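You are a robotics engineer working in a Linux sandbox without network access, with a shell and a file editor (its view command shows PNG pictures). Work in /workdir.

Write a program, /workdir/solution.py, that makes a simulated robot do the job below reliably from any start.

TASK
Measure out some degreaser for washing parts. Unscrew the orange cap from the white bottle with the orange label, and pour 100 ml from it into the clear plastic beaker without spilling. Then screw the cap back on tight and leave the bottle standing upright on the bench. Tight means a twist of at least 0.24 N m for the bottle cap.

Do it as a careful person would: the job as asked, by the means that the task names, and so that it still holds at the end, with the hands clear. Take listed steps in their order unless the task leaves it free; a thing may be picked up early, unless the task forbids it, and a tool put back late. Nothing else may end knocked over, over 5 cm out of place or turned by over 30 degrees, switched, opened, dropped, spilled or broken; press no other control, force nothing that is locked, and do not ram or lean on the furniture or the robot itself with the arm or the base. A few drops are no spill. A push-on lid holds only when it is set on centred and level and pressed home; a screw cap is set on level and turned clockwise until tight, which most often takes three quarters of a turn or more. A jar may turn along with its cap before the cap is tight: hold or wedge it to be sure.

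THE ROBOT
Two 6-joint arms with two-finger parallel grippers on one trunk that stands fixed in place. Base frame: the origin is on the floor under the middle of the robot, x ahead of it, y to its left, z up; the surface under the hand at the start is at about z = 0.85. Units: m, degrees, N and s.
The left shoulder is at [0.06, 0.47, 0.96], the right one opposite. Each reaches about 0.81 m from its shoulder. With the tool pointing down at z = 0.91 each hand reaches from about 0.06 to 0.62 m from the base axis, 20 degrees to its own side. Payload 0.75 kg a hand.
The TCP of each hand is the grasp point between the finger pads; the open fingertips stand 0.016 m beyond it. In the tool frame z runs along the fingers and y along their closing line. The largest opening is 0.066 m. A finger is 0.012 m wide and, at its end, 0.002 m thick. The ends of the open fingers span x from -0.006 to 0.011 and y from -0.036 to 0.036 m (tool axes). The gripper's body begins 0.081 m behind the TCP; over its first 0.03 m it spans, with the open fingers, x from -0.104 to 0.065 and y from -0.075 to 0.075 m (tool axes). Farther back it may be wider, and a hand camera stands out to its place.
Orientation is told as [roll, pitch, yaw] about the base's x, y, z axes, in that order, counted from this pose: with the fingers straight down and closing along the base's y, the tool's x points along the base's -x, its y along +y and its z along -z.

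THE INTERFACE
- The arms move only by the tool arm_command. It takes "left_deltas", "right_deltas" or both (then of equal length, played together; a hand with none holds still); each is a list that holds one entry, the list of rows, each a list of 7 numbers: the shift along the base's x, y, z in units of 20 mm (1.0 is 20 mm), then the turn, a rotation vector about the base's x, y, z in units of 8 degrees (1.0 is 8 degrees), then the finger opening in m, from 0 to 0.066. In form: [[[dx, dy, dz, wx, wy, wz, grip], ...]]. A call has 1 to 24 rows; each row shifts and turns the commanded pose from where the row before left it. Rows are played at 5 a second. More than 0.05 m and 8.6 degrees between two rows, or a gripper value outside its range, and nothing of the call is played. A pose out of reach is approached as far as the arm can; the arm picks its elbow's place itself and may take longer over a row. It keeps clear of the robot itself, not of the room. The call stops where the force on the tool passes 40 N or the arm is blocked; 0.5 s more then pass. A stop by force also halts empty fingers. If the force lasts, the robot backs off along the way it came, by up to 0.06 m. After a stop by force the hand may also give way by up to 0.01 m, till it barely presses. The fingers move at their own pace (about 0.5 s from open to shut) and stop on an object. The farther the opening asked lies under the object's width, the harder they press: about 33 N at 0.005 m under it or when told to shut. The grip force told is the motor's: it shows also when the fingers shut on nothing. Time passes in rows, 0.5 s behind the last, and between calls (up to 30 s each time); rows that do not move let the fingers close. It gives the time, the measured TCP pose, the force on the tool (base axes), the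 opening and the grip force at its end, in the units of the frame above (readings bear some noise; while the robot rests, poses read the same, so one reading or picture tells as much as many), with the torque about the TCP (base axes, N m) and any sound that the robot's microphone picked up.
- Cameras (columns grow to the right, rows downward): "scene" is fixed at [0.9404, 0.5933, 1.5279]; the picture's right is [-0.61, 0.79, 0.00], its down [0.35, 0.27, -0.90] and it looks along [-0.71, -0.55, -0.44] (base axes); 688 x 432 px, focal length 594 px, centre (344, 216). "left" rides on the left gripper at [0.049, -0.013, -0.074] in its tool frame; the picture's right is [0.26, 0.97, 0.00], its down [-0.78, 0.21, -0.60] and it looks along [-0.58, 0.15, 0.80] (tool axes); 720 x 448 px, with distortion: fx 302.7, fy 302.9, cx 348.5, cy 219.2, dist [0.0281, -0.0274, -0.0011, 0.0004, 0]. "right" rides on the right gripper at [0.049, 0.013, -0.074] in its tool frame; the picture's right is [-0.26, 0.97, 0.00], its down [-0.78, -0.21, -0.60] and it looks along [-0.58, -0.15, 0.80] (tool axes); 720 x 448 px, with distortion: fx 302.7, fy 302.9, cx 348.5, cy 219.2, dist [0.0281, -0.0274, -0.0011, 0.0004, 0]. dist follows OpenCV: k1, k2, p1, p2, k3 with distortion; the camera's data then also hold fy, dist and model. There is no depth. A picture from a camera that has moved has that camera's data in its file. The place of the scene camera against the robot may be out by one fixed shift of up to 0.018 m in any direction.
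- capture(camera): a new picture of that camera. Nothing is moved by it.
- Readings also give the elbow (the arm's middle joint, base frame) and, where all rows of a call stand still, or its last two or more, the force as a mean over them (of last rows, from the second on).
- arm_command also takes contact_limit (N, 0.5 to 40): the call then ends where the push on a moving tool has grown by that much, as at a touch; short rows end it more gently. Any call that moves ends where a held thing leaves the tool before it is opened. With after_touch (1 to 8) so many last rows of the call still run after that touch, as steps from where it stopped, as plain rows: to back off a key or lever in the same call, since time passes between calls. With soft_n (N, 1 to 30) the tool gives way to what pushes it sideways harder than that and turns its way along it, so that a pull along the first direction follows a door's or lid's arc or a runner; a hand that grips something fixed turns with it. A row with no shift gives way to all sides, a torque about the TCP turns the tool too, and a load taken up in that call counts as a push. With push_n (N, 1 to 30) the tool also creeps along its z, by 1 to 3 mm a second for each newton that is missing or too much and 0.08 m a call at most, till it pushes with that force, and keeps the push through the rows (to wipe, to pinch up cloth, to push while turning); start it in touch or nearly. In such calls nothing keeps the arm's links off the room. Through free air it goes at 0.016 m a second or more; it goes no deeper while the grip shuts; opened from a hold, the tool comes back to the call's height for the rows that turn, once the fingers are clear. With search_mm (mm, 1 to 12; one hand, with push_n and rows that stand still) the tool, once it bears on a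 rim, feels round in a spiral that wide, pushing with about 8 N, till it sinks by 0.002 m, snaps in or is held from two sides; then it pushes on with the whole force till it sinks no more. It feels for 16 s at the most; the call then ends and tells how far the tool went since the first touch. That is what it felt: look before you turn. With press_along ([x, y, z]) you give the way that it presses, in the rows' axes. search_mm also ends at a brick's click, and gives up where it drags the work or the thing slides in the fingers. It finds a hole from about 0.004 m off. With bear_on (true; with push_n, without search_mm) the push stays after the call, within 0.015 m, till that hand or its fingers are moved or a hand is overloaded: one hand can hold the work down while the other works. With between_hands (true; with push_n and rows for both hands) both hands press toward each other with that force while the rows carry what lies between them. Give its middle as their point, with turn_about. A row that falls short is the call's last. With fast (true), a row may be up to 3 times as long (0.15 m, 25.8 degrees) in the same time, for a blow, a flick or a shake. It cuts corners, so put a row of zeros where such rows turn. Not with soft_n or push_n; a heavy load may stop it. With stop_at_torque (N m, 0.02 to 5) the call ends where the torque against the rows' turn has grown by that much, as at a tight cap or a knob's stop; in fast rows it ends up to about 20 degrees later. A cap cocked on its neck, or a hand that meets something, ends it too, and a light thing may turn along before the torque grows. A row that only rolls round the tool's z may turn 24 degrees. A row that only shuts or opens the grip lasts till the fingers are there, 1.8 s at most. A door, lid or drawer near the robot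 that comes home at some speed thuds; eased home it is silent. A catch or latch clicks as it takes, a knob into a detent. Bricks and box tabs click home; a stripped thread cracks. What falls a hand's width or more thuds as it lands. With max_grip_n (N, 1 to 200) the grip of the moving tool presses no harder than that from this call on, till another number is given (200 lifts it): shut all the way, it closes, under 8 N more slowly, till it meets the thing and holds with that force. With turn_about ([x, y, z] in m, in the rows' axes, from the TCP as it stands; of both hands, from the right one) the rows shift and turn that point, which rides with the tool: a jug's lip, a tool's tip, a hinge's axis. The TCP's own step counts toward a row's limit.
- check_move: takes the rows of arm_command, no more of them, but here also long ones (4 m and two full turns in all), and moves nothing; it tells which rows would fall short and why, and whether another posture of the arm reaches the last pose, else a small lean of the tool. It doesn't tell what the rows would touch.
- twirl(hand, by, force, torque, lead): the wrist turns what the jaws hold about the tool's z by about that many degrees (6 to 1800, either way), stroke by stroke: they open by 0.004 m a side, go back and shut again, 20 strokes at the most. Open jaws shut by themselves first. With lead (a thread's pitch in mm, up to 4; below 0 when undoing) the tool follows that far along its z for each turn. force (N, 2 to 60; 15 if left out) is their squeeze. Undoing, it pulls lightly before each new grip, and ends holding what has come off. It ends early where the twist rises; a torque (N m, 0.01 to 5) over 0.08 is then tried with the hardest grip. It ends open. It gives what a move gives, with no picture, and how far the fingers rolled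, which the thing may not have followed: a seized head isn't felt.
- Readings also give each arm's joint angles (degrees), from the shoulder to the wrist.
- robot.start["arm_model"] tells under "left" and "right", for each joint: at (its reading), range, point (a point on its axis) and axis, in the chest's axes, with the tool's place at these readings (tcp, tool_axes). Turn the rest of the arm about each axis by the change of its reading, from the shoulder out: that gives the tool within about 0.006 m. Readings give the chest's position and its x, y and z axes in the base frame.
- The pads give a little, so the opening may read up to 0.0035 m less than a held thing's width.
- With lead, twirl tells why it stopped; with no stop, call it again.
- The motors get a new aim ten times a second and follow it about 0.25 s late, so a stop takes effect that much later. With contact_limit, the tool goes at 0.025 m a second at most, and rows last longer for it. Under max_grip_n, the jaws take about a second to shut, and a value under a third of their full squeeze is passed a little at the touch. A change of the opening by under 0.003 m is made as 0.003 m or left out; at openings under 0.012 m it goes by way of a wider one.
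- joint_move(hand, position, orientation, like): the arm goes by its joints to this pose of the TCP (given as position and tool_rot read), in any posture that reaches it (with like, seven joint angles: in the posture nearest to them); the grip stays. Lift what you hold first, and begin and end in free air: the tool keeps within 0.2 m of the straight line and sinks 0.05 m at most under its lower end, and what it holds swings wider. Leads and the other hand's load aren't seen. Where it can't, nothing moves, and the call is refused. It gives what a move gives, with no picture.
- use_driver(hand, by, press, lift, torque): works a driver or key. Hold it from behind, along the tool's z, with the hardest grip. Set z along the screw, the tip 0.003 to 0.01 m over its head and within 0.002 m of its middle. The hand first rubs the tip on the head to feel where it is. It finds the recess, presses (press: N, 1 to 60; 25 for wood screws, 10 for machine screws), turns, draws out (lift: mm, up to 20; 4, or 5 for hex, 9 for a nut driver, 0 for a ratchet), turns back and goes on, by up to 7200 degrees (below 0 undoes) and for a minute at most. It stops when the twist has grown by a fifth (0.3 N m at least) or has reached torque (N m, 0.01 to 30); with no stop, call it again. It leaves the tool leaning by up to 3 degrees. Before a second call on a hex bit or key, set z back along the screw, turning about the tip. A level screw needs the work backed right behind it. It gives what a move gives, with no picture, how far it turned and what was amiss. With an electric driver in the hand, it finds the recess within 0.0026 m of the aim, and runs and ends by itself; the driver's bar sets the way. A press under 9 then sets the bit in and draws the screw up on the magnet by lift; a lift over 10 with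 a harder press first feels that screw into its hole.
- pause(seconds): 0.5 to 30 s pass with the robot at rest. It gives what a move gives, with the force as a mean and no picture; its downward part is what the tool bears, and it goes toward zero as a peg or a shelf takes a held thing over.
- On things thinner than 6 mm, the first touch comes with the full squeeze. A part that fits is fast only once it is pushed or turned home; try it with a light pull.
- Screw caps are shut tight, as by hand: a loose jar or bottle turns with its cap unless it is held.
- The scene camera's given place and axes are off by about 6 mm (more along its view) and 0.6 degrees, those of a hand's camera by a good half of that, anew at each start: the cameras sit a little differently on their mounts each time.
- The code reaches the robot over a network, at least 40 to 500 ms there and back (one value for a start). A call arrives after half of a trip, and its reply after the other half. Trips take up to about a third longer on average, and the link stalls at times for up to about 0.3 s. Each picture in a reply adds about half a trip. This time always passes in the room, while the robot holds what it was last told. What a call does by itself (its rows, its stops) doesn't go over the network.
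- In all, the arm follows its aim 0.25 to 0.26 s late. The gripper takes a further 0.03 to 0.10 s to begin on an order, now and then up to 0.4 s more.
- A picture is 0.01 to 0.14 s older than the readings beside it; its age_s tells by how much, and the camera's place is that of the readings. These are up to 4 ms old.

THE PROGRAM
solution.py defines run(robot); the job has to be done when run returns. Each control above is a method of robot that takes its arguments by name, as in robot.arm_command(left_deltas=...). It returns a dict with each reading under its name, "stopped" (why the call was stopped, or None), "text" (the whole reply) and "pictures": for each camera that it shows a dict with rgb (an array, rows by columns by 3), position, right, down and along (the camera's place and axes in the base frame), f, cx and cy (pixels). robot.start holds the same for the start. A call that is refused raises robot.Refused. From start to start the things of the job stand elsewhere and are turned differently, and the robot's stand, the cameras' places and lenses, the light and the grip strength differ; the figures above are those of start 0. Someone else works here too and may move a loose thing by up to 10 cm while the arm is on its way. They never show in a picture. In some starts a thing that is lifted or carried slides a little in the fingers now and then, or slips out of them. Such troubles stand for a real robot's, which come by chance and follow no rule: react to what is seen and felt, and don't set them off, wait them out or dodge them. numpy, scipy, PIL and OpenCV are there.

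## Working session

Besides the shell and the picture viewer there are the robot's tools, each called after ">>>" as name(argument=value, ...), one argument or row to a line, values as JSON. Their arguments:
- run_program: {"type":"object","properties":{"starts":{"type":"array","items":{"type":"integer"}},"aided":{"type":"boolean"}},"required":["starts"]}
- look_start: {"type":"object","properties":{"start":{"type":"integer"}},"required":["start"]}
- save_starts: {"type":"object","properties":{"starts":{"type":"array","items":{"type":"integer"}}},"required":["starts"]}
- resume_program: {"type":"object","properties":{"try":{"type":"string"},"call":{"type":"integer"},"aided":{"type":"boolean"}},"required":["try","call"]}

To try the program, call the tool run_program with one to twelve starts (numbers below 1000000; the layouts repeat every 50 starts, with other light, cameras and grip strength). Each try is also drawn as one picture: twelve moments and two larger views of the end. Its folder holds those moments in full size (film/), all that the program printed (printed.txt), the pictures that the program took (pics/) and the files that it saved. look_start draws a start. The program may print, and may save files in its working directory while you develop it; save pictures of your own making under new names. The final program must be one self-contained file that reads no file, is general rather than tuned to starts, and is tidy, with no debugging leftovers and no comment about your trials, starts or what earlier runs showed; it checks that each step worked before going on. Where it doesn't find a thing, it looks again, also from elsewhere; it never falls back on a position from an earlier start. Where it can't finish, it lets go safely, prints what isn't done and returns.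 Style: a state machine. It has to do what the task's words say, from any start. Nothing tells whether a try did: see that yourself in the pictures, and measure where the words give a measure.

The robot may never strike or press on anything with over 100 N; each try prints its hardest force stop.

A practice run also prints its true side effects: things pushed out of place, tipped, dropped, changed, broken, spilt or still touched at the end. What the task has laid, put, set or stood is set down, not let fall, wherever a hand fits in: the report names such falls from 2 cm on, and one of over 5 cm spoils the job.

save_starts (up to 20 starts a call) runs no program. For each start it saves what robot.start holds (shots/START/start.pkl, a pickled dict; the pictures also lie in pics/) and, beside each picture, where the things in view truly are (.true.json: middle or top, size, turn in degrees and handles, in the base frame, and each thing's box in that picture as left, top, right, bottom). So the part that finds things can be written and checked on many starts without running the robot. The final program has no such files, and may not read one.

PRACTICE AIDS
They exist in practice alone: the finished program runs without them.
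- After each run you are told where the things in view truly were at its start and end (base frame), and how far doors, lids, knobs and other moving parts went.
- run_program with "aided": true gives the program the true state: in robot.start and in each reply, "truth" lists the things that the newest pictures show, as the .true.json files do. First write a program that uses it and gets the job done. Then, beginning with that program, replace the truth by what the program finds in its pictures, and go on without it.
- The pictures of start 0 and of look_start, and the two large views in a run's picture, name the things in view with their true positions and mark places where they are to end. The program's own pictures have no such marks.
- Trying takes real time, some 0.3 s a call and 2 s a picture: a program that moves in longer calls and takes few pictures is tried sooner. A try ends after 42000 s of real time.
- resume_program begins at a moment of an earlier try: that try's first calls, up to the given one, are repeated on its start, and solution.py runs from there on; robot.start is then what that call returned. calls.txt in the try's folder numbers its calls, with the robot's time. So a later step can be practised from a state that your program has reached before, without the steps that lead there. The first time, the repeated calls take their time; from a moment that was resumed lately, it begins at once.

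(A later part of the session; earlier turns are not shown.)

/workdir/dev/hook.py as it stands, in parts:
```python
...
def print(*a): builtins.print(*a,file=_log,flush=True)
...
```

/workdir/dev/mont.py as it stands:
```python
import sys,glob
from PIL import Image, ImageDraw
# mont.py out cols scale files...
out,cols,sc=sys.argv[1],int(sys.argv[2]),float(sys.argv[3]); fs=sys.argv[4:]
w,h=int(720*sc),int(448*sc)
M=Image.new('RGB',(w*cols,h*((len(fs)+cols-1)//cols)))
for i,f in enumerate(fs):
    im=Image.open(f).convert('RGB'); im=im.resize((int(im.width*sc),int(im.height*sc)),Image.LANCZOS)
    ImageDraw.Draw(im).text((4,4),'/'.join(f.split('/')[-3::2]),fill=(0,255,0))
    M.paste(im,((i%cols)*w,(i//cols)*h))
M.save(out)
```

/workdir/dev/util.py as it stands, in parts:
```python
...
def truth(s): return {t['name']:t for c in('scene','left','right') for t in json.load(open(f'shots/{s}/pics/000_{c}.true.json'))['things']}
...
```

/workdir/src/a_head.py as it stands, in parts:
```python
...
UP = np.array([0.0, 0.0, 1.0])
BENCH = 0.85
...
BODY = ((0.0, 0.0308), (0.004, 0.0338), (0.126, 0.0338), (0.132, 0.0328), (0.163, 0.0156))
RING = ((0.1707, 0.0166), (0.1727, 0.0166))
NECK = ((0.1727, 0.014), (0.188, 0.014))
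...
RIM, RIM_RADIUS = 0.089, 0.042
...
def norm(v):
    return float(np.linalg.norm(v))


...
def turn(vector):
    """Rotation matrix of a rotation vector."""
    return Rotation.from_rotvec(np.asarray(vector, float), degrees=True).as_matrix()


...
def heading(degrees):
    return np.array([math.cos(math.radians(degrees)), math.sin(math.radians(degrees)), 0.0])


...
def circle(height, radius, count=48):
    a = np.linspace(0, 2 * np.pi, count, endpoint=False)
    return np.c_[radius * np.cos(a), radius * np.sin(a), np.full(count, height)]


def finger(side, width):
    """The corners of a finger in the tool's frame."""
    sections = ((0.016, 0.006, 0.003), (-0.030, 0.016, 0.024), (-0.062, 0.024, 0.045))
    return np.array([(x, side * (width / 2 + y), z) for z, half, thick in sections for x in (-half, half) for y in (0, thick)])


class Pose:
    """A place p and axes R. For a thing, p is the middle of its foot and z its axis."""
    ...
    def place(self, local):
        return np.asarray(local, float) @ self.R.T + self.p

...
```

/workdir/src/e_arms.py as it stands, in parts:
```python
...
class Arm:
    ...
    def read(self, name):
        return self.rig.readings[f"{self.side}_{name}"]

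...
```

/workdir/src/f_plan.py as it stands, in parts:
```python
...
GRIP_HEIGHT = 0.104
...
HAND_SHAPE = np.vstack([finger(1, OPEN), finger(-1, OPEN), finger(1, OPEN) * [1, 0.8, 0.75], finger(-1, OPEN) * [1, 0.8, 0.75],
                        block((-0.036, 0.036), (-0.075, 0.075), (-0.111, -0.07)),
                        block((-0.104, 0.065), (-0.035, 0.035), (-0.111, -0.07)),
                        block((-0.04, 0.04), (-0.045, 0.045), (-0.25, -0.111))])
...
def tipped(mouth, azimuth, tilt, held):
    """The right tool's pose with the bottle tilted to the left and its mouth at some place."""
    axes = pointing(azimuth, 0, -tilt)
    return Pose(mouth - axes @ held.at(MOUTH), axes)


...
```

```bash
cd /workdir && cat dev/hook.py dev/e8.py dev/mk.sh dev/res.sh
```

```text
# ======== dev hook
import pickle, time, builtins
_log=open('log.txt','w')
def print(*a): builtins.print(*a,file=_log,flush=True)
np.set_printoptions(precision=4, suppress=True, linewidth=220)
TRUTH={}
_call=Rig.call
def call(self,name,**a):
    r=_call(self,name,**a); self.n=getattr(self,'n',0)+1
    if 'truth' in r: TRUTH.update({t['name']:t for t in r['truth']})
    if r.get('stopped') or 'out of reach' in r['text']: print(f'  [{self.n}] !!',name,[l for l in r['text'].split('\n') if 'stop' in l or 'reach' in l])
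    return r
Rig.call=call
def tr():
    return ' '.join(f"{k[:1]}{n[-3:]}={TRUTH[n]['centre']}/{TRUTH[n]['tilt']}/{TRUTH[n]['yaw']:.0f}" for k,n in (('','degreaser bottle'),('','bottle cap'),('','wash beaker')) if n in TRUTH)
def st(arm): return f"{arm.side} p={arm.pose.p} aim-p={np.round((arm.aim.p-arm.pose.p)*1000)} w={arm.width} q={arm.read('joint angles')}"
def log(job,*a): print(f"[{getattr(job.rig,'n',0)} t={job.rig.readings['time_s']}]",*a)
def wrap(name,after=None):
    f=getattr(Job,name)
    def g(self,*a,**k):
        r=f(self,*a,**k); log(self,name,after(self,r) if after else ''); return r
    g.__name__=name; setattr(Job,name,g)
def lit(v):
    if isinstance(v,Pose): return f'Pose({v.p.tolist()},{v.R.tolist()})'
    if isinstance(v,np.ndarray): return f'np.array({np.round(v,3).tolist() if v.size>100 else v.tolist()})'.replace('nan','np.nan')
    if isinstance(v,(np.floating,np.bool_,np.integer)): return repr(v.item())
    if isinstance(v,(list,tuple)): return '['+','.join(map(lit,v))+']'
    if isinstance(v,dict): return '{'+','.join(f'{k!r}:{lit(x)}' for k,x in v.items())+'}'
    return repr(v) if isinstance(v,(int,float,str,bool)) else 'None'
def save(job,tag):
    d={'job':{k:v for k,v in vars(job).items() if k not in('rig','left','right')},'n':job.rig.n,'tag':tag}
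    for a in(job.left,job.right): d[a.side]={k:v for k,v in vars(a).items() if k!='rig'}
    d['readings']={k:v for k,v in job.rig.readings.items() if k.startswith(('left_','right_','time_s'))}
    open(f'state_{job.rig.n}.txt','w').write(lit(d))
    if tag: print(f'== {job.rig.n} t={job.rig.readings["time_s"]} {tag}')
RESUME=None
def job_for(robot):
    if RESUME: robot.start={**RESUME['readings'],**robot.start}
    j=Job(robot); j.rig.n=0
    if RESUME:
        vars(j).update(RESUME['job']); vars(j.left).update(RESUME['left']); vars(j.right).update(RESUME['right']); j.rig.n=RESUME['n']
    return j
def states(j,first,stop=None):
    s=getattr(j,first)
    while s and s.__name__!=stop:
        s=s(); save(j,s.__name__ if s else 'end')
wrap('survey',lambda j,r:f'{j.bottle.p} {j.beaker_at} {tr()}')
0 and wrap('hover',lambda j,r:f'err={r*1000:.1f} cap={j.bottle.at(CAP_MIDDLE)} ax={j.bottle.axis} {st(j.right)}')
wrap('check_beaker',lambda j,r:f'{j.beaker_at} to_room={j.to_room}')
wrap('check_hold',lambda j,r:f'held={j.held.at(GRIP_HEIGHT)*1000} ax={j.held.axis} {st(j.right)} {tr()}')
wrap('sight_cap',lambda j,r:f'in tool {j.left.pose.inverse.place(r.at(CAP_TOP))*1000} {j.left.pose.R.T@r.axis} cam={j.left.camera_error*1000} {j.left.camera_known:.2f} {st(j.left)}')
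wrap('take_cap',lambda j,r:f'{st(j.left)} gf={j.left.read("grip_force")} {tr()}')
wrap('sight_mouth',lambda j,r:f'cap {j.cap.at(CAP_TOP)*1000} {j.cap.axis[:2]} mouth in cap {(j.left.pose@j.cap).inverse.place(r.at(MOUTH))*1000} {((j.left.pose@j.cap).R.T@r.axis)[:2]} {tr()}')
wrap('gauge',lambda j,r:f'tilt {j.tilt:.1f}/{angle((j.right.pose@j.held).axis,UP):.1f} V={r:.1f} off={np.round(1000*(j.right.pose.p-j.over_beaker(j.tilt).p))} rim={j.rim}')
wrap('lift',lambda j,r:st(j.right))
wrap('set_down',lambda j,r:f'{j.bottle.p} {j.bottle.axis} {tr()}')
wrap('tighten',lambda j,r:f'{j.turned:.0f} {np.round(j.twists,2)} {tr()}')
_w=Arm.wiggle
def wig(self,*a):
    r=_w(self,*a); print('   wiggle',self.pose.p,self.read('ft_force'),tr()); return r
Arm.wiggle=wig
def run(robot):
    j=job_for(robot)
    try: states(j,RESUME['tag'] if RESUME else 'survey'); builtins.print('done',round(j.volume,1),np.round(j.twists,2),round(j.turned))
    except Setback as e:
        j.rig.scene(); j.left.look(); j.right.look(); log(j,'SETBACK',e,st(j.left),st(j.right),tr()); builtins.print('SETBACK',j.rig.n,e)
#!/bin/bash
cat /workdir/src/*.py "$@" > /workdir/solution.py
#!/bin/bash
# res.sh run n extra
cd /workdir; (echo -n "RESUME="; cat runs/$1_*/state_$2.txt; echo) > /tmp/res.py; cat src/*.py dev/hook.py /tmp/res.py "${@:3}" > solution.py; ls -d runs/$1_*
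```

```bash
cd /workdir && ls runs | tail -8; cut -c1-260 runs/038_start2/log.txt | grep -n -A40 "== .* offer" | cut -c1-250 | head -70
```

```text
034_start0
035_start0
036_start0
037_start0
038_start1
038_start2
038_start3
038_start4
66:== 214 t=283.9 offer
67-[218 t=288.7] sight_mouth cap [-2.1731 -0.6245  3.6904] [0.002  0.0132] mouth in cap [  3.8916  -4.381  118.8396] [ 0.1666 -0.0266] tle=[0.385, 0.144, 0.944]/0/6 cap=[0.376, 0.156, 1.102]/9/-30 ker=[0.473, -0.075, 0.895]/0/-170
68-[221 t=292.6] sight_mouth cap [-1.9931 -0.2742  3.5044] [0.0058 0.0128] mouth in cap [  1.6065   1.8131 144.5187] [-0.0074  0.0004] tle=[0.385, 0.144, 0.944]/0/6 cap=[0.383, 0.142, 1.078]/1/-30 ker=[0.473, -0.075, 0.895]/0/-170
69-== 221 t=292.6 seat
70-[225 t=297.3] sight_mouth cap [-2.1581 -0.1391  3.7278] [0.0065 0.0113] mouth in cap [ -0.5354  -0.4663 157.3003] [ 0.0379 -0.0111] tle=[0.385, 0.144, 0.944]/0/7 cap=[0.385, 0.144, 1.065]/2/-30 ker=[0.473, -0.075, 0.895]/0/-170
71-[230 t=302.9] sight_mouth cap [-2.1471 -0.3841  3.4563] [0.0085 0.0135] mouth in cap [ -0.6329  -0.4257 166.7471] [0.0078 0.0111] tle=[0.385, 0.144, 0.944]/0/7 cap=[0.386, 0.143, 1.055]/0/-30 ker=[0.473, -0.075, 0.895]/0/-170
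72-[232 t=304.9] sight_mouth cap [-2.1889 -0.3852  3.4326] [0.0093 0.0093] mouth in cap [ -0.7384  -0.2256 166.6828] [0.0062 0.0066] tle=[0.385, 0.144, 0.944]/0/7 cap=[0.387, 0.143, 1.056]/0/-30 ker=[0.473, -0.075, 0.895]/0/-170
73-   wiggle [0.3899 0.1455 1.0565] [8.4, -8.4, 12.8] tle=[0.385, 0.144, 0.944]/0/7 cap=[0.388, 0.142, 1.046]/0/-30 ker=[0.473, -0.075, 0.895]/0/-170
74-   wiggle [0.3885 0.1464 1.0563] [-1.9, 1.6, 5.8] tle=[0.384, 0.144, 0.944]/0/7 cap=[0.386, 0.142, 1.046]/0/-30 ker=[0.473, -0.075, 0.895]/0/-170
75-   wiggle [0.3887 0.1455 1.0561] [9.8, -8.3, 20.6] tle=[0.384, 0.144, 0.944]/0/7 cap=[0.386, 0.141, 1.046]/0/-30 ker=[0.473, -0.075, 0.895]/0/-170
76-   wiggle [0.3886 0.1455 1.0561] [7.8, -7.2, 23.7] tle=[0.384, 0.144, 0.944]/0/7 cap=[0.386, 0.141, 1.046]/0/-30 ker=[0.473, -0.075, 0.895]/0/-170
77-== 240 t=333.6 seat
78-[244 t=337.4] sight_mouth cap [-2.2402 -0.3629  3.4681] [0.0133 0.0082] mouth in cap [ -0.9248  -0.8989 157.0205] [ 0.0332 -0.0091] tle=[0.384, 0.144, 0.944]/0/7 cap=[0.385, 0.145, 1.065]/0/-30 ker=[0.473, -0.075, 0.895]/0/-170
79-[249 t=342.9] sight_mouth cap [-2.1036 -0.5784  3.4304] [0.0186 0.01  ] mouth in cap [  1.106    1.3789 166.2077] [-0.001   0.0016] tle=[0.384, 0.144, 0.944]/0/7 cap=[0.383, 0.143, 1.056]/2/-31 ker=[0.473, -0.075, 0.895]/0/-170
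80-[256 t=350.1] sight_mouth cap [-2.119  -0.377   3.6114] [0.0228 0.0115] mouth in cap [ -0.4501   0.3302 165.7518] [0.0043 0.0096] tle=[0.384, 0.144, 0.944]/0/7 cap=[0.385, 0.143, 1.057]/1/-31 ker=[0.473, -0.075, 0.895]/0/-170
81-   wiggle [0.3894 0.1452 1.0561] [12.5, -10.8, 16.6] tle=[0.384, 0.144, 0.944]/0/7 cap=[0.387, 0.141, 1.046]/1/-31 ker=[0.473, -0.075, 0.895]/0/-170
82-   wiggle [0.388  0.1461 1.0562] [-0.1, 0.5, 8.3] tle=[0.384, 0.144, 0.944]/0/7 cap=[0.386, 0.142, 1.046]/0/-31 ker=[0.473, -0.075, 0.895]/0/-170
83-   wiggle [0.3887 0.1456 1.056 ] [8.8, -8.6, 23.2] tle=[0.385, 0.144, 0.944]/0/6 cap=[0.387, 0.142, 1.046]/0/-31 ker=[0.473, -0.075, 0.895]/0/-170
84-   wiggle [0.3885 0.1458 1.0559] [7.6, -8.9, 25.9] tle=[0.385, 0.144, 0.944]/0/7 cap=[0.387, 0.142, 1.046]/0/-31 ker=[0.473, -0.075, 0.895]/0/-170
85-== 268 t=383.3 seat
86-[271 t=385.7] sight_mouth cap [-1.9253 -0.5287  3.6238] [0.0282 0.0108] mouth in cap [ -0.5898  -0.9613 157.0256] [ 0.0321 -0.01  ] tle=[0.384, 0.144, 0.944]/0/7 cap=[0.385, 0.145, 1.065]/0/-31 ker=[0.473, -0.075, 0.895]/0/-170
87-[277 t=392.3] sight_mouth cap [-2.0601 -0.483   3.4975] [0.0309 0.01  ] mouth in cap [  0.7296   0.0933 166.4709] [-0.0054  0.0062] tle=[0.384, 0.144, 0.944]/0/7 cap=[0.384, 0.144, 1.056]/2/-30 ker=[0.473, -0.075, 0.895]/0/-170
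88-[283 t=398.6] sight_mouth cap [-2.4838 -0.1191  4.2628] [0.0337 0.0109] mouth in cap [ -1.324   -0.7711 167.291 ] [0.0022 0.0141] tle=[0.384, 0.144, 0.944]/0/7 cap=[0.386, 0.143, 1.055]/1/-33 ker=[0.473, -0.075, 0.895]/0/-170
89-   wiggle [0.3874 0.1468 1.0503] [-0.8, 1.4, -1.8] tle=[0.385, 0.143, 0.944]/0/6 cap=[0.385, 0.143, 1.039]/2/-33 ker=[0.473, -0.075, 0.895]/0/-170
90-== 288 t=409.9 tighten
91-  [291] !! arm_command ['stopped in row 23 (left hand): the torque grew by the amount asked; the commanded pose is now the measured one']
92-[298 t=427.8] tighten 262 [ 0.07 -0.13  0.19  0.25  0.31  0.35  0.35  0.37  0.39] tle=[0.385, 0.143, 0.944]/1/6 cap=[0.384, 0.144, 1.034]/1/65 ker=[0.473, -0.075, 0.895]/0/-170
93-== 298 t=427.8 let_go
94-[309 t=444.6] sight_cap in tool [ 0.9413  2.3406 65.6342] [-0.0019  0.0233 -0.9997] cam=[-1.1475  1.453   2.3502] 0.65 left p=[0.3851 0.1497 1.1078] aim-p=[ 1. -1. -3.] w=0.0657 q=[44.3, 23.7, 0.0, 47.6, 0.7, 109.5, -98.1]
95-== 310 t=449.0 end
```

```bash
cd /workdir && cat dev/util.py dev/vis.py dev/lv.py dev/dump.py dev/list.py; python dev/list.py 2>/dev/null | cut -c1-200 | head -32
```

```text
import json,glob,pickle,numpy as np,cv2
from PIL import Image
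def load(f):
    c=json.load(open(f[:-4]+'.json'))
    c={k:(np.array(v) if isinstance(v,list) else v) for k,v in c.items()}
    c['rgb']=np.array(Image.open(f).convert('RGB')); return c
def truth(s): return {t['name']:t for c in('scene','left','right') for t in json.load(open(f'shots/{s}/pics/000_{c}.true.json'))['things']}
def sheet(ims,cols,out='dev/v.png'):
    h=max(i.shape[0] for i in ims); w=max(i.shape[1] for i in ims)
    M=np.zeros((h*((len(ims)+cols-1)//cols),w*cols,3),np.uint8)
    for k,i in enumerate(ims): M[(k//cols)*h:(k//cols)*h+i.shape[0],(k%cols)*w:(k%cols)*w+i.shape[1]]=i if i.ndim==3 else i[...,None]
    Image.fromarray(M).save(out)
COL=[(0,0,0),(230,25,75),(60,180,75),(0,130,200),(245,130,48),(145,30,180),(70,200,200),(240,50,230),(128,128,0),(128,0,0),(0,0,128),(128,128,128)]
def plot(curves,w=780,h=420,xstep=5,title=''):
    im=np.full((h,w,3),255,np.uint8); xs=np.concatenate([c[0] for c in curves]); ys=np.concatenate([c[1] for c in curves])
    x0,x1,y0,y1=xs.min(),xs.max(),np.nanmin(ys),np.nanmax(ys)+1e-9
    X=lambda x:(np.asarray(x)-x0)/(x1-x0)*(w-50)+45; Y=lambda y:h-20-(np.asarray(y)-y0)/(y1-y0)*(h-30)
    for x in np.arange(np.ceil(x0/xstep)*xstep,x1,xstep): cv2.line(im,(int(X(x)),0),(int(X(x)),h-18),(220,)*3); cv2.putText(im,f'{x:g}',(int(X(x))-8,h-5),0,.4,(0,0,0))
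    st=10**np.floor(np.log10((y1-y0)/2.5))
    if (y1-y0)/st>12: st*=2
    for y in np.arange(np.ceil(y0/st)*st,y1,st): cv2.line(im,(45,int(Y(y))),(w,int(Y(y))),(220,)*3); cv2.putText(im,f'{y:.3g}',(0,int(Y(y))+4),0,.4,(0,0,0))
    for k,c in enumerate(curves):
        cv2.polylines(im,[np.round(np.c_[X(c[0]),Y(np.nan_to_num(c[1]))]*16).astype(np.int32)],False,COL[k%12],1,cv2.LINE_AA,4)
        if len(c)>2: cv2.putText(im,str(c[2]),(w-60,14+14*k),0,.45,COL[k%12])
    cv2.putText(im,title,(60,14),0,.5,(0,0,0)); return im
for _f in sorted(__import__('glob').glob('/workdir/src/[a-d]_*.py')): exec(open(_f).read())
exec(open('/workdir/dev/util.py').read())
np.set_printoptions(precision=4, suppress=True, linewidth=200)
def draw(view,pose,contours,box=None,size=500,pad=12):
    uv=np.vstack([view.project(pose.place(c[0])) for c in contours if len(c[0])])
    if box is None:
        lo,hi=uv.min(0)-pad,uv.max(0)+pad; c=(lo+hi)/2; r=(hi-lo).max()/2
    else: c,r=np.array(box[:2]),box[2]
    k=size/(2*r); A=np.array([[k,0,-k*(c[0]-r)],[0,k,-k*(c[1]-r)]])
    im=cv2.warpAffine(view.rgb.astype(np.uint8),A,(size,size),flags=cv2.INTER_CUBIC)
    for p in uv: cv2.circle(im,tuple(int(round(x*16)) for x in A@[*p,1]),20,(0,255,0),-1,cv2.LINE_AA,4)
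    return im
R0=np.diag([-1.,1,-1])
MOUNT={h:Pose([.0486,s*.0133,-.074],np.array([[-s*.256,.9667,0],[-.7762,-s*.2055,-.596],[-.5763,-s*.1526,.803]]).T) for h,s in (('left',-1),('right',1))}
def vw(f,w=.066):
    c=load(f); h=f[:-4].split('_')[-1]
    if h=='scene': return View(c)
    return View(c,Pose(c['position'],np.array([c['right'],c['down'],c['along']]).T)@MOUNT[h].inverse,w)
import sys
exec(open('dev/vis.py').read())
def upright(v,b,size=260,half=.058):
    c=b.at(.042); s=unit(c-v.eye); side=unit(np.cross(s,b.axis)); up=np.cross(side,s)
    g=np.linspace(-half,half,size); X,Y=np.meshgrid(g,-g)
    uv=v.project(c+X[...,None]*side+Y[...,None]*up).astype(np.float32)
    return cv2.remap(v.rgb,uv,None,cv2.INTER_CUBIC).clip(0,255).astype(np.uint8)
def pours(run):
    out=[];b=None
    for f in sorted(glob.glob(f'runs/{run}_*/pics/*left.png')):
        v=vw(f,.032)
        if not(.95<v.eye[2]<1.08 and v.tool.axis[2]>-.93): continue
        b=track_beaker(v,b or Pose([.45,-.12,.85]))
        if b is not None and norm(b.p-v.eye)<.345: out.append((f,v,b))
    return out
if __name__=='__main__':
    P=pours(sys.argv[1]); dry=wall_tint(*P[0][1:]); ims=[];C=[];C2=[]
    for f,v,b in P[-12:]:
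        t=wall_tint(v,b); im=upright(v,b); a,c=volume_of(t-dry),volume_of(t)
        cv2.putText(im,f'{f[-12:-9]} {a:.0f} {c:.0f}',(4,16),0,.5,(0,255,0),1); ims.append(im)
        C.append(((LEVELS-POOL_FLOOR)*ML_PER_METRE,np.nanmedian(t-dry,1),f[-12:-9])); C2.append((C[-1][0],np.nanmedian(t,1)))
    sheet(ims,6); top=np.array(Image.open('dev/v.png'))
    sheet([top,np.hstack([plot(C,xstep=20),plot(C2,xstep=20)])],1)
def dump(j):
    L,R=j.left,j.right
    foot=np.array([*(j.beaker_at+j.to_room)[:2],BENCH])
    L.grip(OPEN)
    v=L.look(); b=find_beaker(v,foot); b,_=refind(v,b,beaker,RIM,.004,4)
    a=bearing(b.p-SHOULDER['left'])
    L.grip(.04)
    g=lambda h:Pose(b.at(h)+.041*heading(a+90),pointing(a,40))
    L.swing_to(g(.14)); L.go(g(.125),.01,.003)
    v=L.look(); b2=find_beaker(v,foot); b=b2 or b
    L.go(g(.078),.008,.003); L.grip(0); log(j,st(L))
    L.go(g(.2),.01,.01)
    L.go(Pose(b.at(.2)-.15*heading(a),pointing(a,10)),.02,.01)
    L.roll(165 if L.wrist>0 else -165); j.rig.call('pause',seconds=8); j.rig.scene(); log(j,tr())
import json,pickle,glob,numpy as np
from PIL import Image, ImageDraw
for s in range(30):
    t=json.load(open(f'shots/{s}/pics/000_scene.true.json'))['things']
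    d=pickle.load(open(f'shots/{s}/start.pkl','rb'))
    o={x['name']:x for x in t}
    def f(n):
        x=o.get(n); 
        return f"{x['centre']} {x['size']} {x['yaw']}" if x else None
    print(s,'B',f('degreaser bottle'),'K',f('wash beaker'),'C',f('bottle cap'))
    print('     ',d['left_position'],d['right_position'],d['scene']['position'] if 'scene' in d else d['pictures']['scene']['position'],[n for n in o if n not in('degreaser bottle','wash beaker','bottle cap')])
for cam in ['scene','right','left']:
  for k in range(3):
    ims=[Image.open(f'shots/{s}/pics/000_{cam}.png').convert('RGB') for s in range(k*10,k*10+10)]
    w,h=ims[0].size
    M=Image.new('RGB',(w*3,h*4))
    for i,im in enumerate(ims):
        ImageDraw.Draw(im).text((5,5),str(k*10+i),fill=(255,0,0))
        M.paste(im,((i%3)*w,(i//3)*h))
    M.save(f'dev/m_{cam}{k}.png')
0 B [0.462, -0.044, 0.944] [0.068, 0.068, 0.188] 11.0 K [0.512, -0.183, 0.895] [0.086, 0.086, 0.09] -12.0 C [0.462, -0.044, 1.033] [0.034, 0.034, 0.016] 11.0
      [0.3007, 0.4703, 1.1585] [0.2817, -0.2154, 1.1477] [0.9404 0.5933 1.5279] ['test lead plug', 'lock ring']
1 B [0.439, 0.112, 0.944] [0.068, 0.068, 0.188] -83.0 K [0.409, -0.107, 0.895] [0.086, 0.086, 0.09] -31.0 C [0.439, 0.112, 1.033] [0.034, 0.034, 0.016] -83.0
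      [0.2565, 0.1357, 1.1465] [0.3003, -0.4699, 1.158] [ 0.6772 -0.6417  1.5915] ['microfibre cloth', 'nail brush', 'lock ring', 'yellow harness brake connector', 'blue-ringed harness throttle connec
2 B [0.408, 0.056, 0.944] [0.068, 0.068, 0.188] -26.0 K [0.473, -0.075, 0.895] [0.086, 0.086, 0.09] -170.0 C [0.408, 0.056, 1.033] [0.034, 0.034, 0.016] -26.0
      [0.3053, 0.1811, 1.1465] [0.2744, -0.0944, 1.1458] [0.8584 0.2271 1.5309] ['yellow harness brake connector', 'blue-ringed harness throttle connector', 'green harness display connector', 'yellow-
3 B [0.497, 0.041, 0.944] [0.068, 0.068, 0.188] -64.0 K [0.523, -0.265, 0.895] [0.086, 0.086, 0.09] -128.0 C [0.497, 0.041, 1.033] [0.034, 0.034, 0.016] -64.0
      [0.2696, 0.639, 1.1393] [0.3044, -0.1816, 1.1477] [ 1.093  -0.3893  2.0718] ['handlebar display']
4 B [0.351, 0.096, 0.944] [0.068, 0.068, 0.188] 88.0 K [0.319, -0.14, 0.895] [0.086, 0.086, 0.09] 11.0 C [0.351, 0.096, 1.033] [0.034, 0.034, 0.016] 88.0
      [0.3104, 0.1722, 1.1471] [0.3009, -0.4704, 1.1581] [ 0.6696 -0.5978  1.5285] ['microfibre cloth', 'nail brush', 'lock ring', 'yellow harness brake connector', 'blue-ringed harness throttle conne
5 B [0.38, 0.169, 0.944] [0.068, 0.068, 0.188] 26.0 K [0.361, 0.015, 0.895] [0.086, 0.086, 0.09] 126.0 C [0.38, 0.169, 1.033] [0.034, 0.034, 0.016] 26.0
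      [0.2955, 0.2969, 1.1476] [0.3006, -0.4697, 1.1583] [ 0.8545 -0.5063  1.4824] ['microfibre cloth', 'nail brush', 'yellow harness brake connector', 'wiring harness', 'yellow-ringed harness brake c
6 B [0.463, 0.0, 0.944] [0.068, 0.068, 0.188] 153.0 K [0.361, -0.236, 0.895] [0.086, 0.086, 0.09] -129.0 C [0.463, 0.0, 1.033] [0.034, 0.034, 0.016] 153.0
      [0.2733, 0.099, 1.1464] [0.301, -0.1871, 1.1468] [ 0.8358 -0.0973  1.5578] ['lock ring', 'yellow harness brake connector', 'blue-ringed harness throttle connector', 'green harness display connec
7 B [0.476, 0.086, 0.944] [0.068, 0.068, 0.188] 72.0 K [0.541, -0.056, 0.895] [0.086, 0.086, 0.09] 170.0 C [0.476, 0.086, 1.033] [0.034, 0.034, 0.016] 72.0
      [0.2566, 0.1361, 1.1466] [0.2678, -0.1118, 1.1465] [ 0.8062 -0.3977  1.4842] []
8 B [0.487, -0.032, 0.944] [0.068, 0.068, 0.188] -137.0 K [0.399, -0.227, 0.895] [0.086, 0.086, 0.09] 59.0 C [0.487, -0.032, 1.033] [0.034, 0.034, 0.016] -137.0
      [0.3003, 0.4701, 1.1579] [0.2923, -0.2014, 1.1476] [0.9848 0.1096 1.6505] ['test lead plug', 'lock ring']
9 B [0.425, 0.138, 0.944] [0.068, 0.068, 0.188] -125.0 K [0.539, -0.21, 0.895] [0.086, 0.086, 0.09] 43.0 C [0.425, 0.138, 1.033] [0.034, 0.034, 0.016] -125.0
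      [0.2657, 0.1166, 1.1462] [0.3004, -0.4698, 1.1585] [ 0.7426 -0.9643  1.8122] ['microfibre cloth', 'nail brush']
10 B [0.469, 0.051, 0.944] [0.068, 0.068, 0.188] 75.0 K [0.487, -0.203, 0.895] [0.086, 0.086, 0.09] -10.0 C [0.469, 0.051, 1.033] [0.034, 0.034, 0.016] 75.0
      [0.2683, 0.1112, 1.1468] [0.2734, -0.0975, 1.1463] [0.6715 0.4637 1.456 ] ['yellow harness brake connector', 'green harness display connector']
11 B [0.469, 0.12, 0.944] [0.068, 0.068, 0.188] -27.0 K [0.463, -0.146, 0.895] [0.086, 0.086, 0.09] -136.0 C [0.469, 0.12, 1.033] [0.034, 0.034, 0.016] -27.0
      [0.2933, 0.1998, 1.147] [0.2784, -0.0832, 1.1457] [ 0.8057 -0.4665  1.4383] ['yellow harness brake connector', 'blue-ringed harness throttle connector', 'wiring harness', 'yellow-ringed harness 
12 B [0.367, 0.067, 0.944] [0.068, 0.068, 0.188] 31.0 K [0.457, -0.153, 0.895] [0.086, 0.086, 0.09] -164.0 C [0.367, 0.067, 1.033] [0.034, 0.034, 0.016] 31.0
      [0.2722, 0.1001, 1.1468] [0.2672, -0.1119, 1.1463] [ 0.6365 -0.3206  1.6778] ['lock ring', 'yellow harness brake connector', 'blue-ringed harness throttle connector', 'green harness display conn
13 B [0.549, 0.072, 0.944] [0.068, 0.068, 0.188] -97.0 K [0.447, -0.133, 0.895] [0.086, 0.086, 0.09] 76.0 C [0.549, 0.072, 1.033] [0.034, 0.034, 0.016] -97.0
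      [0.2642, 0.1207, 1.1464] [0.2806, -0.0753, 1.1455] [ 0.8066 -0.4529  1.4595] []
14 B [0.461, 0.126, 0.944] [0.068, 0.068, 0.188] -108.0 K [0.499, -0.142, 0.895] [0.086, 0.086, 0.09] -118.0 C [0.461, 0.126, 1.033] [0.034, 0.034, 0.016] -108.0
      [0.3099, 0.1722, 1.1464] [0.2753, -0.0928, 1.1461] [1.0075 0.0246 1.4577] ['yellow harness brake connector', 'blue-ringed harness throttle connector', 'green harness display connector', 'yellow-
15 B [0.458, 0.063, 0.944] [0.068, 0.068, 0.188] -151.0 K [0.537, -0.127, 0.895] [0.086, 0.086, 0.09] -110.0 C [0.458, 0.063, 1.033] [0.034, 0.034, 0.016] -151.0
      [0.272, 0.1015, 1.1462] [0.2697, -0.1065, 1.1466] [ 0.8855 -0.3351  1.5189] ['yellow harness brake connector', 'blue-ringed harness throttle connector']
```

```bash
cd /workdir && cat > /tmp/q.py <<'E'
exec(open('dev/vis.py').read())
for s in range(30):
    t=truth(s); k=np.array(t['wash beaker']['centre'])
    out=[]
    for n,x in t.items():
        if n in('degreaser bottle','wash beaker','bottle cap'): continue
        c=np.array(x.get('centre',x.get('top'))); d=c-k
        if c[2]+x['size'][2]/2>.875 and norm(d[:2])<.36: out.append(f"{n[:12]}({d[0]:.2f},{d[1]:.2f},h{c[2]+x['size'][2]/2-.85:.3f})")
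    print(s,k[:2],' '.join(out))
E
python /tmp/q.py; for s in 2 4; do grep gauge runs/038_start$s/log.txt | cut -c1-75 | head -24; done
```

```text
0 [ 0.512 -0.183] lock ring(0.09,-0.20,h0.055)
[135 t=182.3] gauge tilt 58.0/57.3 V=0.0 off=[2. 0. 2.] rim=[ 0.4646 -0.062
[137 t=185.0] gauge tilt 62.0/60.7 V=0.0 off=[-0.  3.  4.] rim=[ 0.4646 -0.
[139 t=186.8] gauge tilt 65.5/63.9 V=0.0 off=[-0.  0. -0.] rim=[ 0.4646 -0.
[141 t=188.7] gauge tilt 68.6/67.6 V=0.0 off=[-1.  1.  3.] rim=[ 0.4646 -0.
[143 t=190.4] gauge tilt 71.2/69.8 V=0.0 off=[0. 1. 1.] rim=[ 0.4646 -0.062
[145 t=192.3] gauge tilt 73.6/72.4 V=0.0 off=[-0.  0.  4.] rim=[ 0.4646 -0.
[147 t=194.0] gauge tilt 75.6/74.3 V=0.0 off=[-1.  2.  1.] rim=[ 0.4646 -0.
[149 t=195.8] gauge tilt 77.4/76.1 V=0.0 off=[ 2. -1.  4.] rim=[ 0.462  -0.
[151 t=197.7] gauge tilt 79.0/77.6 V=0.0 off=[ 2. -3.  1.] rim=[ 0.4616 -0.
[153 t=199.6] gauge tilt 80.4/79.1 V=0.0 off=[ 2. -3.  2.] rim=[ 0.4615 -0.
[155 t=201.5] gauge tilt 81.6/80.3 V=0.0 off=[ 0. -1.  0.] rim=[ 0.4613 -0.
[157 t=203.4] gauge tilt 82.8/81.8 V=21.0 off=[-0. -2.  2.] rim=[ 0.4611 -0
[159 t=205.6] gauge tilt 82.8/81.9 V=0.0 off=[-0. -2.  1.] rim=[ 0.4609 -0.
[161 t=207.5] gauge tilt 84.0/82.9 V=20.1 off=[-1.  0.  4.] rim=[ 0.4612 -0
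[163 t=209.7] gauge tilt 84.0/83.0 V=35.4 off=[-1.  0.  3.] rim=[ 0.4611 -0
[165 t=211.6] gauge tilt 84.7/83.6 V=61.6 off=[-1.  1.  4.] rim=[ 0.4612 -0
[167 t=213.9] gauge tilt 84.7/83.6 V=43.8 off=[-1.  1.  4.] rim=[ 0.4612 -0
[169 t=216.1] gauge tilt 84.7/83.7 V=53.7 off=[-1.  1.  4.] rim=[ 0.4614 -0
[171 t=218.3] gauge tilt 84.7/83.7 V=43.6 off=[-1.  1.  4.] rim=[ 0.4613 -0
[173 t=220.2] gauge tilt 85.4/84.5 V=50.7 off=[-1.  1.  4.] rim=[ 0.4615 -0
[175 t=222.2] gauge tilt 86.1/85.0 V=69.3 off=[-1.  1.  3.] rim=[ 0.4614 -0
[177 t=224.1] gauge tilt 86.8/85.8 V=60.6 off=[-1.  1.  4.] rim=[ 0.4612 -0
[179 t=226.0] gauge tilt 87.5/86.4 V=80.4 off=[0. 1. 1.] rim=[ 0.4612 -0.05
[181 t=228.0] gauge tilt 87.5/86.5 V=81.1 off=[-0.  1.  1.] rim=[ 0.4612 -0
[95 t=111.5] gauge tilt 58.0/57.7 V=0.0 off=[ 0. -1. -4.] rim=[ 0.3165 -0.1
[97 t=113.1] gauge tilt 62.0/61.0 V=0.0 off=[-1.  2.  1.] rim=[ 0.3165 -0.1
[99 t=114.2] gauge tilt 65.5/64.3 V=0.0 off=[-1.  1.  2.] rim=[ 0.3165 -0.1
[101 t=115.5] gauge tilt 68.6/67.7 V=0.0 off=[ 0. -0. -0.] rim=[ 0.3165 -0.
[103 t=116.6] gauge tilt 71.2/70.3 V=0.0 off=[-0.  1.  3.] rim=[ 0.3165 -0.
[105 t=117.7] gauge tilt 73.6/72.5 V=0.0 off=[0. 1. 1.] rim=[ 0.3165 -0.136
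[107 t=118.8] gauge tilt 75.6/75.0 V=0.0 off=[1. 0. 4.] rim=[ 0.3165 -0.136
[109 t=120.0] gauge tilt 77.4/76.5 V=0.0 off=[ 0. -0.  1.] rim=[ 0.3165 -0.
[111 t=121.1] gauge tilt 79.0/78.4 V=0.0 off=[-0.  3.  4.] rim=[ 0.3164 -0.
[113 t=122.3] gauge tilt 80.4/79.7 V=0.0 off=[-1. -0.  2.] rim=[ 0.3164 -0.
[115 t=123.5] gauge tilt 81.6/80.6 V=0.0 off=[-1.  0.  2.] rim=[ 0.3168 -0.
[117 t=124.7] gauge tilt 82.8/82.2 V=0.0 off=[-1.  1.  4.] rim=[ 0.3169 -0.
[119 t=125.9] gauge tilt 84.0/83.0 V=0.0 off=[-0.  0.  2.] rim=[ 0.3168 -0.
[121 t=127.1] gauge tilt 85.2/84.4 V=0.0 off=[1. 1. 3.] rim=[ 0.3165 -0.138
[123 t=128.4] gauge tilt 86.4/85.7 V=0.0 off=[-0.  0.  0.] rim=[ 0.3167 -0.
[125 t=129.8] gauge tilt 87.6/87.0 V=0.0 off=[-0.  0.  2.] rim=[ 0.3166 -0.
[127 t=131.0] gauge tilt 88.8/88.3 V=0.0 off=[-0. -0.  4.] rim=[ 0.3163 -0.
[129 t=132.2] gauge tilt 90.0/89.2 V=33.1 off=[ 1. -0.  1.] rim=[ 0.3162 -0
[131 t=133.8] gauge tilt 90.0/89.3 V=52.9 off=[ 1. -1.  0.] rim=[ 0.3163 -0
[133 t=135.3] gauge tilt 90.0/89.3 V=49.6 off=[ 0. -1. -0.] rim=[ 0.3163 -0
[135 t=136.9] gauge tilt 90.0/89.3 V=64.7 off=[ 0. -1. -1.] rim=[ 0.3163 -0
[137 t=138.4] gauge tilt 90.0/89.4 V=64.0 off=[ 0. -1. -1.] rim=[ 0.3163 -0
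[139 t=140.0] gauge tilt 90.0/89.4 V=63.2 off=[ 0. -1. -1.] rim=[ 0.3165 -0
[141 t=141.3] gauge tilt 90.7/90.5 V=78.9 off=[-0. -0. -1.] rim=[ 0.3165 -0Traceback (most recent call last):
  File "/tmp/q.py", line 8, in <module>
    if c[2]+x['size'][2]/2>.875 and norm(d[:2])<.36: out.append(f"{n[:12]}({d[0]:.2f},{d[1]:.2f},h{c[2]+x['size'][2]/2-.85:.3f})")
            ~^^^^^^^^
KeyError: 'size'
```

```bash
cd /workdir && cat > /tmp/q.py <<'E'
exec(open('dev/vis.py').read())
for s in range(30):
    t=truth(s); k=np.array(t['wash beaker']['centre'])
    out=[]
    for n,x in t.items():
        if n in('degreaser bottle','wash beaker','bottle cap'): continue
        c=np.array(x.get('centre',x.get('top'))); d=c-k; h=c[2]+x.get('size',[0,0,0])[2]/2-.85
        if h>.025 and norm(d[:2])<.33: out.append(f"{n[:12]}({d[0]:.2f},{d[1]:.2f},h{h:.3f})")
    print(s,k[:2],' '.join(out))
E
python /tmp/q.py; python dev/mont.py dev/v.png 2 1 shots/3/pics/000_scene.png shots/9/pics/000_scene.png shots/12/pics/000_scene.png shots/20/pics/000_scene.png
```

```text
0 [ 0.512 -0.183] lock ring(0.09,-0.20,h0.055)
1 [ 0.409 -0.107] lock ring(0.14,-0.22,h0.055) yellow harne(0.14,0.30,h0.029)
2 [ 0.473 -0.075] yellow harne(0.13,0.26,h0.029) blue-ringed (0.14,0.28,h0.030) green harnes(0.15,0.28,h0.043)
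3 [ 0.523 -0.265] 
4 [ 0.319 -0.14 ] 
5 [0.361 0.015] yellow harne(0.24,0.22,h0.029)
6 [ 0.361 -0.236] lock ring(0.19,-0.09,h0.055) nail brush(0.16,-0.18,h0.034)
7 [ 0.541 -0.056] 
8 [ 0.399 -0.227] lock ring(0.15,-0.15,h0.055)
9 [ 0.539 -0.21 ] nail brush(0.08,-0.16,h0.034)
10 [ 0.487 -0.203] 
11 [ 0.463 -0.146] 
12 [ 0.457 -0.153] lock ring(0.09,-0.13,h0.055)
13 [ 0.447 -0.133] 
14 [ 0.499 -0.142] 
15 [ 0.537 -0.127] yellow harne(0.06,0.32,h0.029)
16 [ 0.334 -0.157] 
17 [ 0.408 -0.119] 
18 [ 0.367 -0.28 ] lock ring(0.18,-0.10,h0.055)
19 [ 0.347 -0.159] nail brush(0.17,-0.21,h0.034)
20 [ 0.424 -0.251] lock ring(0.13,-0.08,h0.055)
21 [ 0.501 -0.259] 
22 [ 0.496 -0.203] 
23 [ 0.435 -0.185] lock ring(0.12,-0.15,h0.055)
24 [ 0.341 -0.096] 
25 [ 0.457 -0.162] 
26 [ 0.577 -0.163] 
27 [ 0.452 -0.043] yellow harne(0.15,0.28,h0.029) lock ring(0.15,-0.24,h0.055)
28 [ 0.419 -0.214] nail brush(0.20,-0.21,h0.034)
29 [ 0.441 -0.032] 
```

View /workdir/dev/v.png

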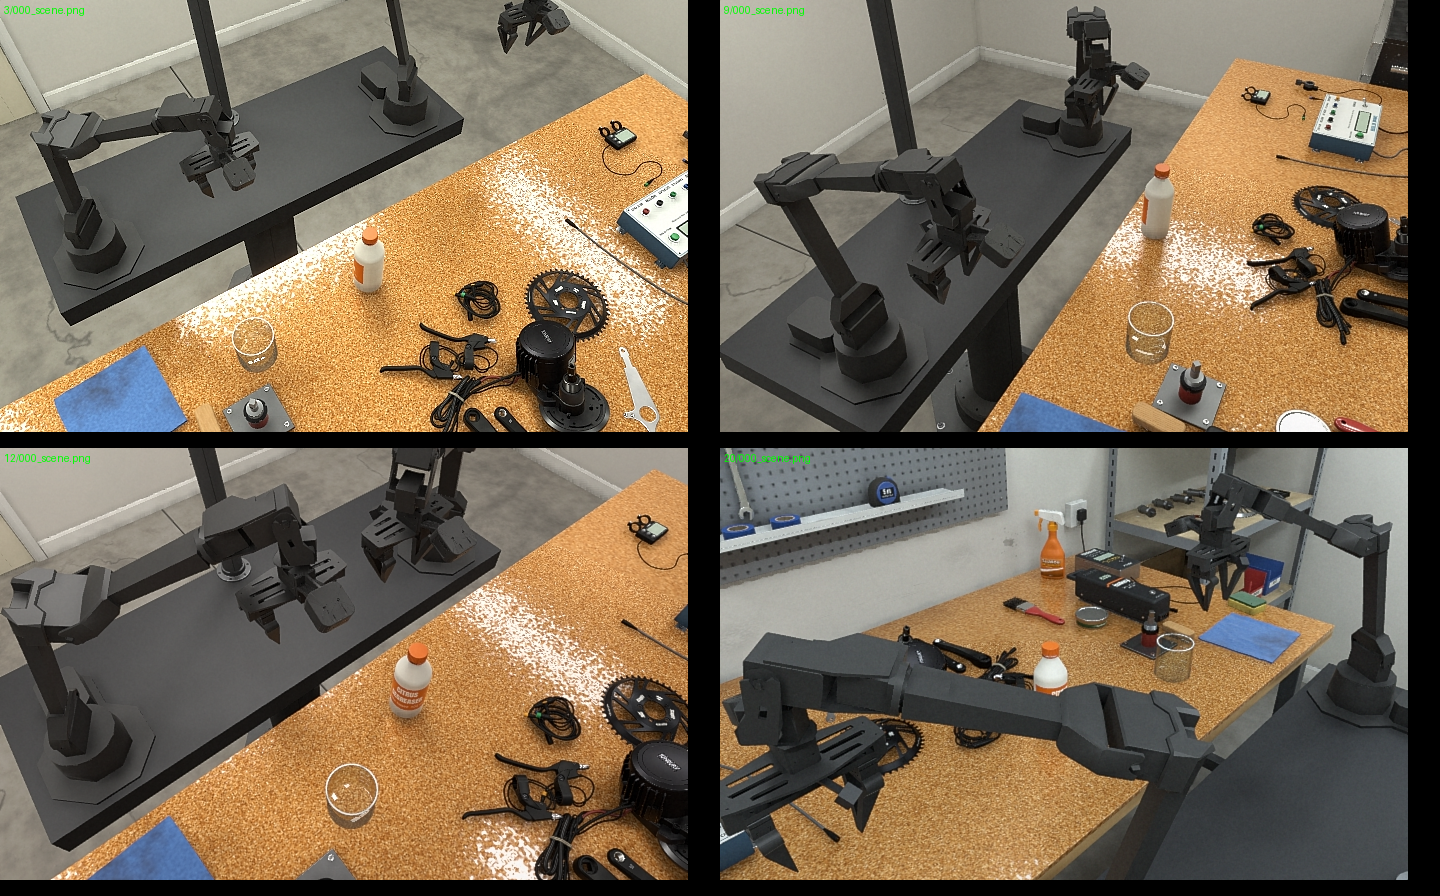

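```bash
cd /workdir && cat > /tmp/q.py <<'E'
for f in sorted(__import__('glob').glob('src/[a-f]_*.py')): exec(open(f).read())
np.set_printoptions(precision=3, suppress=True, linewidth=200)
held=Pose([GRIP_HEIGHT,0,0],turn([0,-90,0]))
rim=np.array([.45,-.15,BENCH+RIM])
def dense(pts):
    from scipy.spatial import ConvexHull
    h=ConvexHull(pts); w=np.random.default_rng(0).dirichlet([.5]*3,400)
    return np.vstack([w@pts[s] for s in h.simplices]+[pts])
hand=np.vstack([dense(finger(1,.064)),dense(finger(-1,.064)),HAND_SHAPE])
prof=BODY+RING[:1]+NECK
hs=np.arange(0,.1881,.002); bot=np.vstack([circle(h,np.interp(h,*np.array(prof).T),48) for h in hs])
def gap(p):
    r=np.linalg.norm(p[:,:2]-rim[:2],axis=1); z=p[:,2]-rim[2]
    return np.hypot(np.maximum(abs(r-.043)-.0015,0),np.maximum(z,0)).min()
for back in (.008,.012,.016):
  print('back',back)
  for tilt in (40,50,58,62,66,70,74,78,82,86,90,95,105):
    row=[]
    def ev(h):
        T=tipped(rim+h*UP-back*heading(90),0,tilt,held); B=(T@held).place(bot); H=T.place(hand)
        return gap(B),gap(H),B[:,2].min()-BENCH,H[:,2].min()-BENCH
    H=np.arange(.01,.25,.002); E=np.array([ev(h) for h in H])
    need=[H[np.where(E[:,k]<m)[0].max()+1] if (E[:,k]<m).any() else 0 for k,m in enumerate((.009,.012,.05,.03))]
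    print(tilt,np.array(need))
E
python /tmp/q.py
```

```text
back 0.008
40 [0.112 0.134 0.126 0.082]
50 [0.088 0.118 0.106 0.076]
58 [0.074 0.104 0.088 0.07 ]
62 [0.068 0.098 0.078 0.064]
66 [0.064 0.09  0.068 0.06 ]
70 [0.058 0.    0.056 0.054]
74 [0.052 0.    0.046 0.048]
78 [0.046 0.    0.034 0.04 ]
82 [0.042 0.    0.022 0.034]
86 [0.038 0.    0.    0.028]
90 [0.034 0.    0.    0.02 ]
95 [0.028 0.    0.    0.014]
105 [0.02 0.   0.   0.  ]
back 0.012
40 [0.106 0.134 0.126 0.082]
50 [0.084 0.114 0.106 0.076]
58 [0.072 0.1   0.088 0.07 ]
62 [0.066 0.094 0.078 0.064]
66 [0.062 0.    0.068 0.06 ]
70 [0.054 0.    0.056 0.054]
74 [0.048 0.    0.046 0.048]
78 [0.044 0.    0.034 0.04 ]
82 [0.038 0.    0.022 0.034]
86 [0.034 0.    0.    0.028]
90 [0.03 0.   0.   0.02]
95 [0.026 0.    0.    0.014]
105 [0.02 0.   0.   0.  ]
back 0.016
40 [0.102 0.132 0.126 0.082]
50 [0.08  0.11  0.106 0.076]
58 [0.07  0.098 0.088 0.07 ]
62 [0.064 0.088 0.078 0.064]
66 [0.056 0.    0.068 0.06 ]
70 [0.05  0.    0.056 0.054]
74 [0.044 0.    0.046 0.048]
78 [0.04  0.    0.034 0.04 ]
82 [0.036 0.    0.022 0.034]
86 [0.032 0.    0.    0.028]
90 [0.028 0.    0.    0.02 ]
95 [0.026 0.    0.    0.014]
105 [0.02 0.   0.   0.  ]
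```

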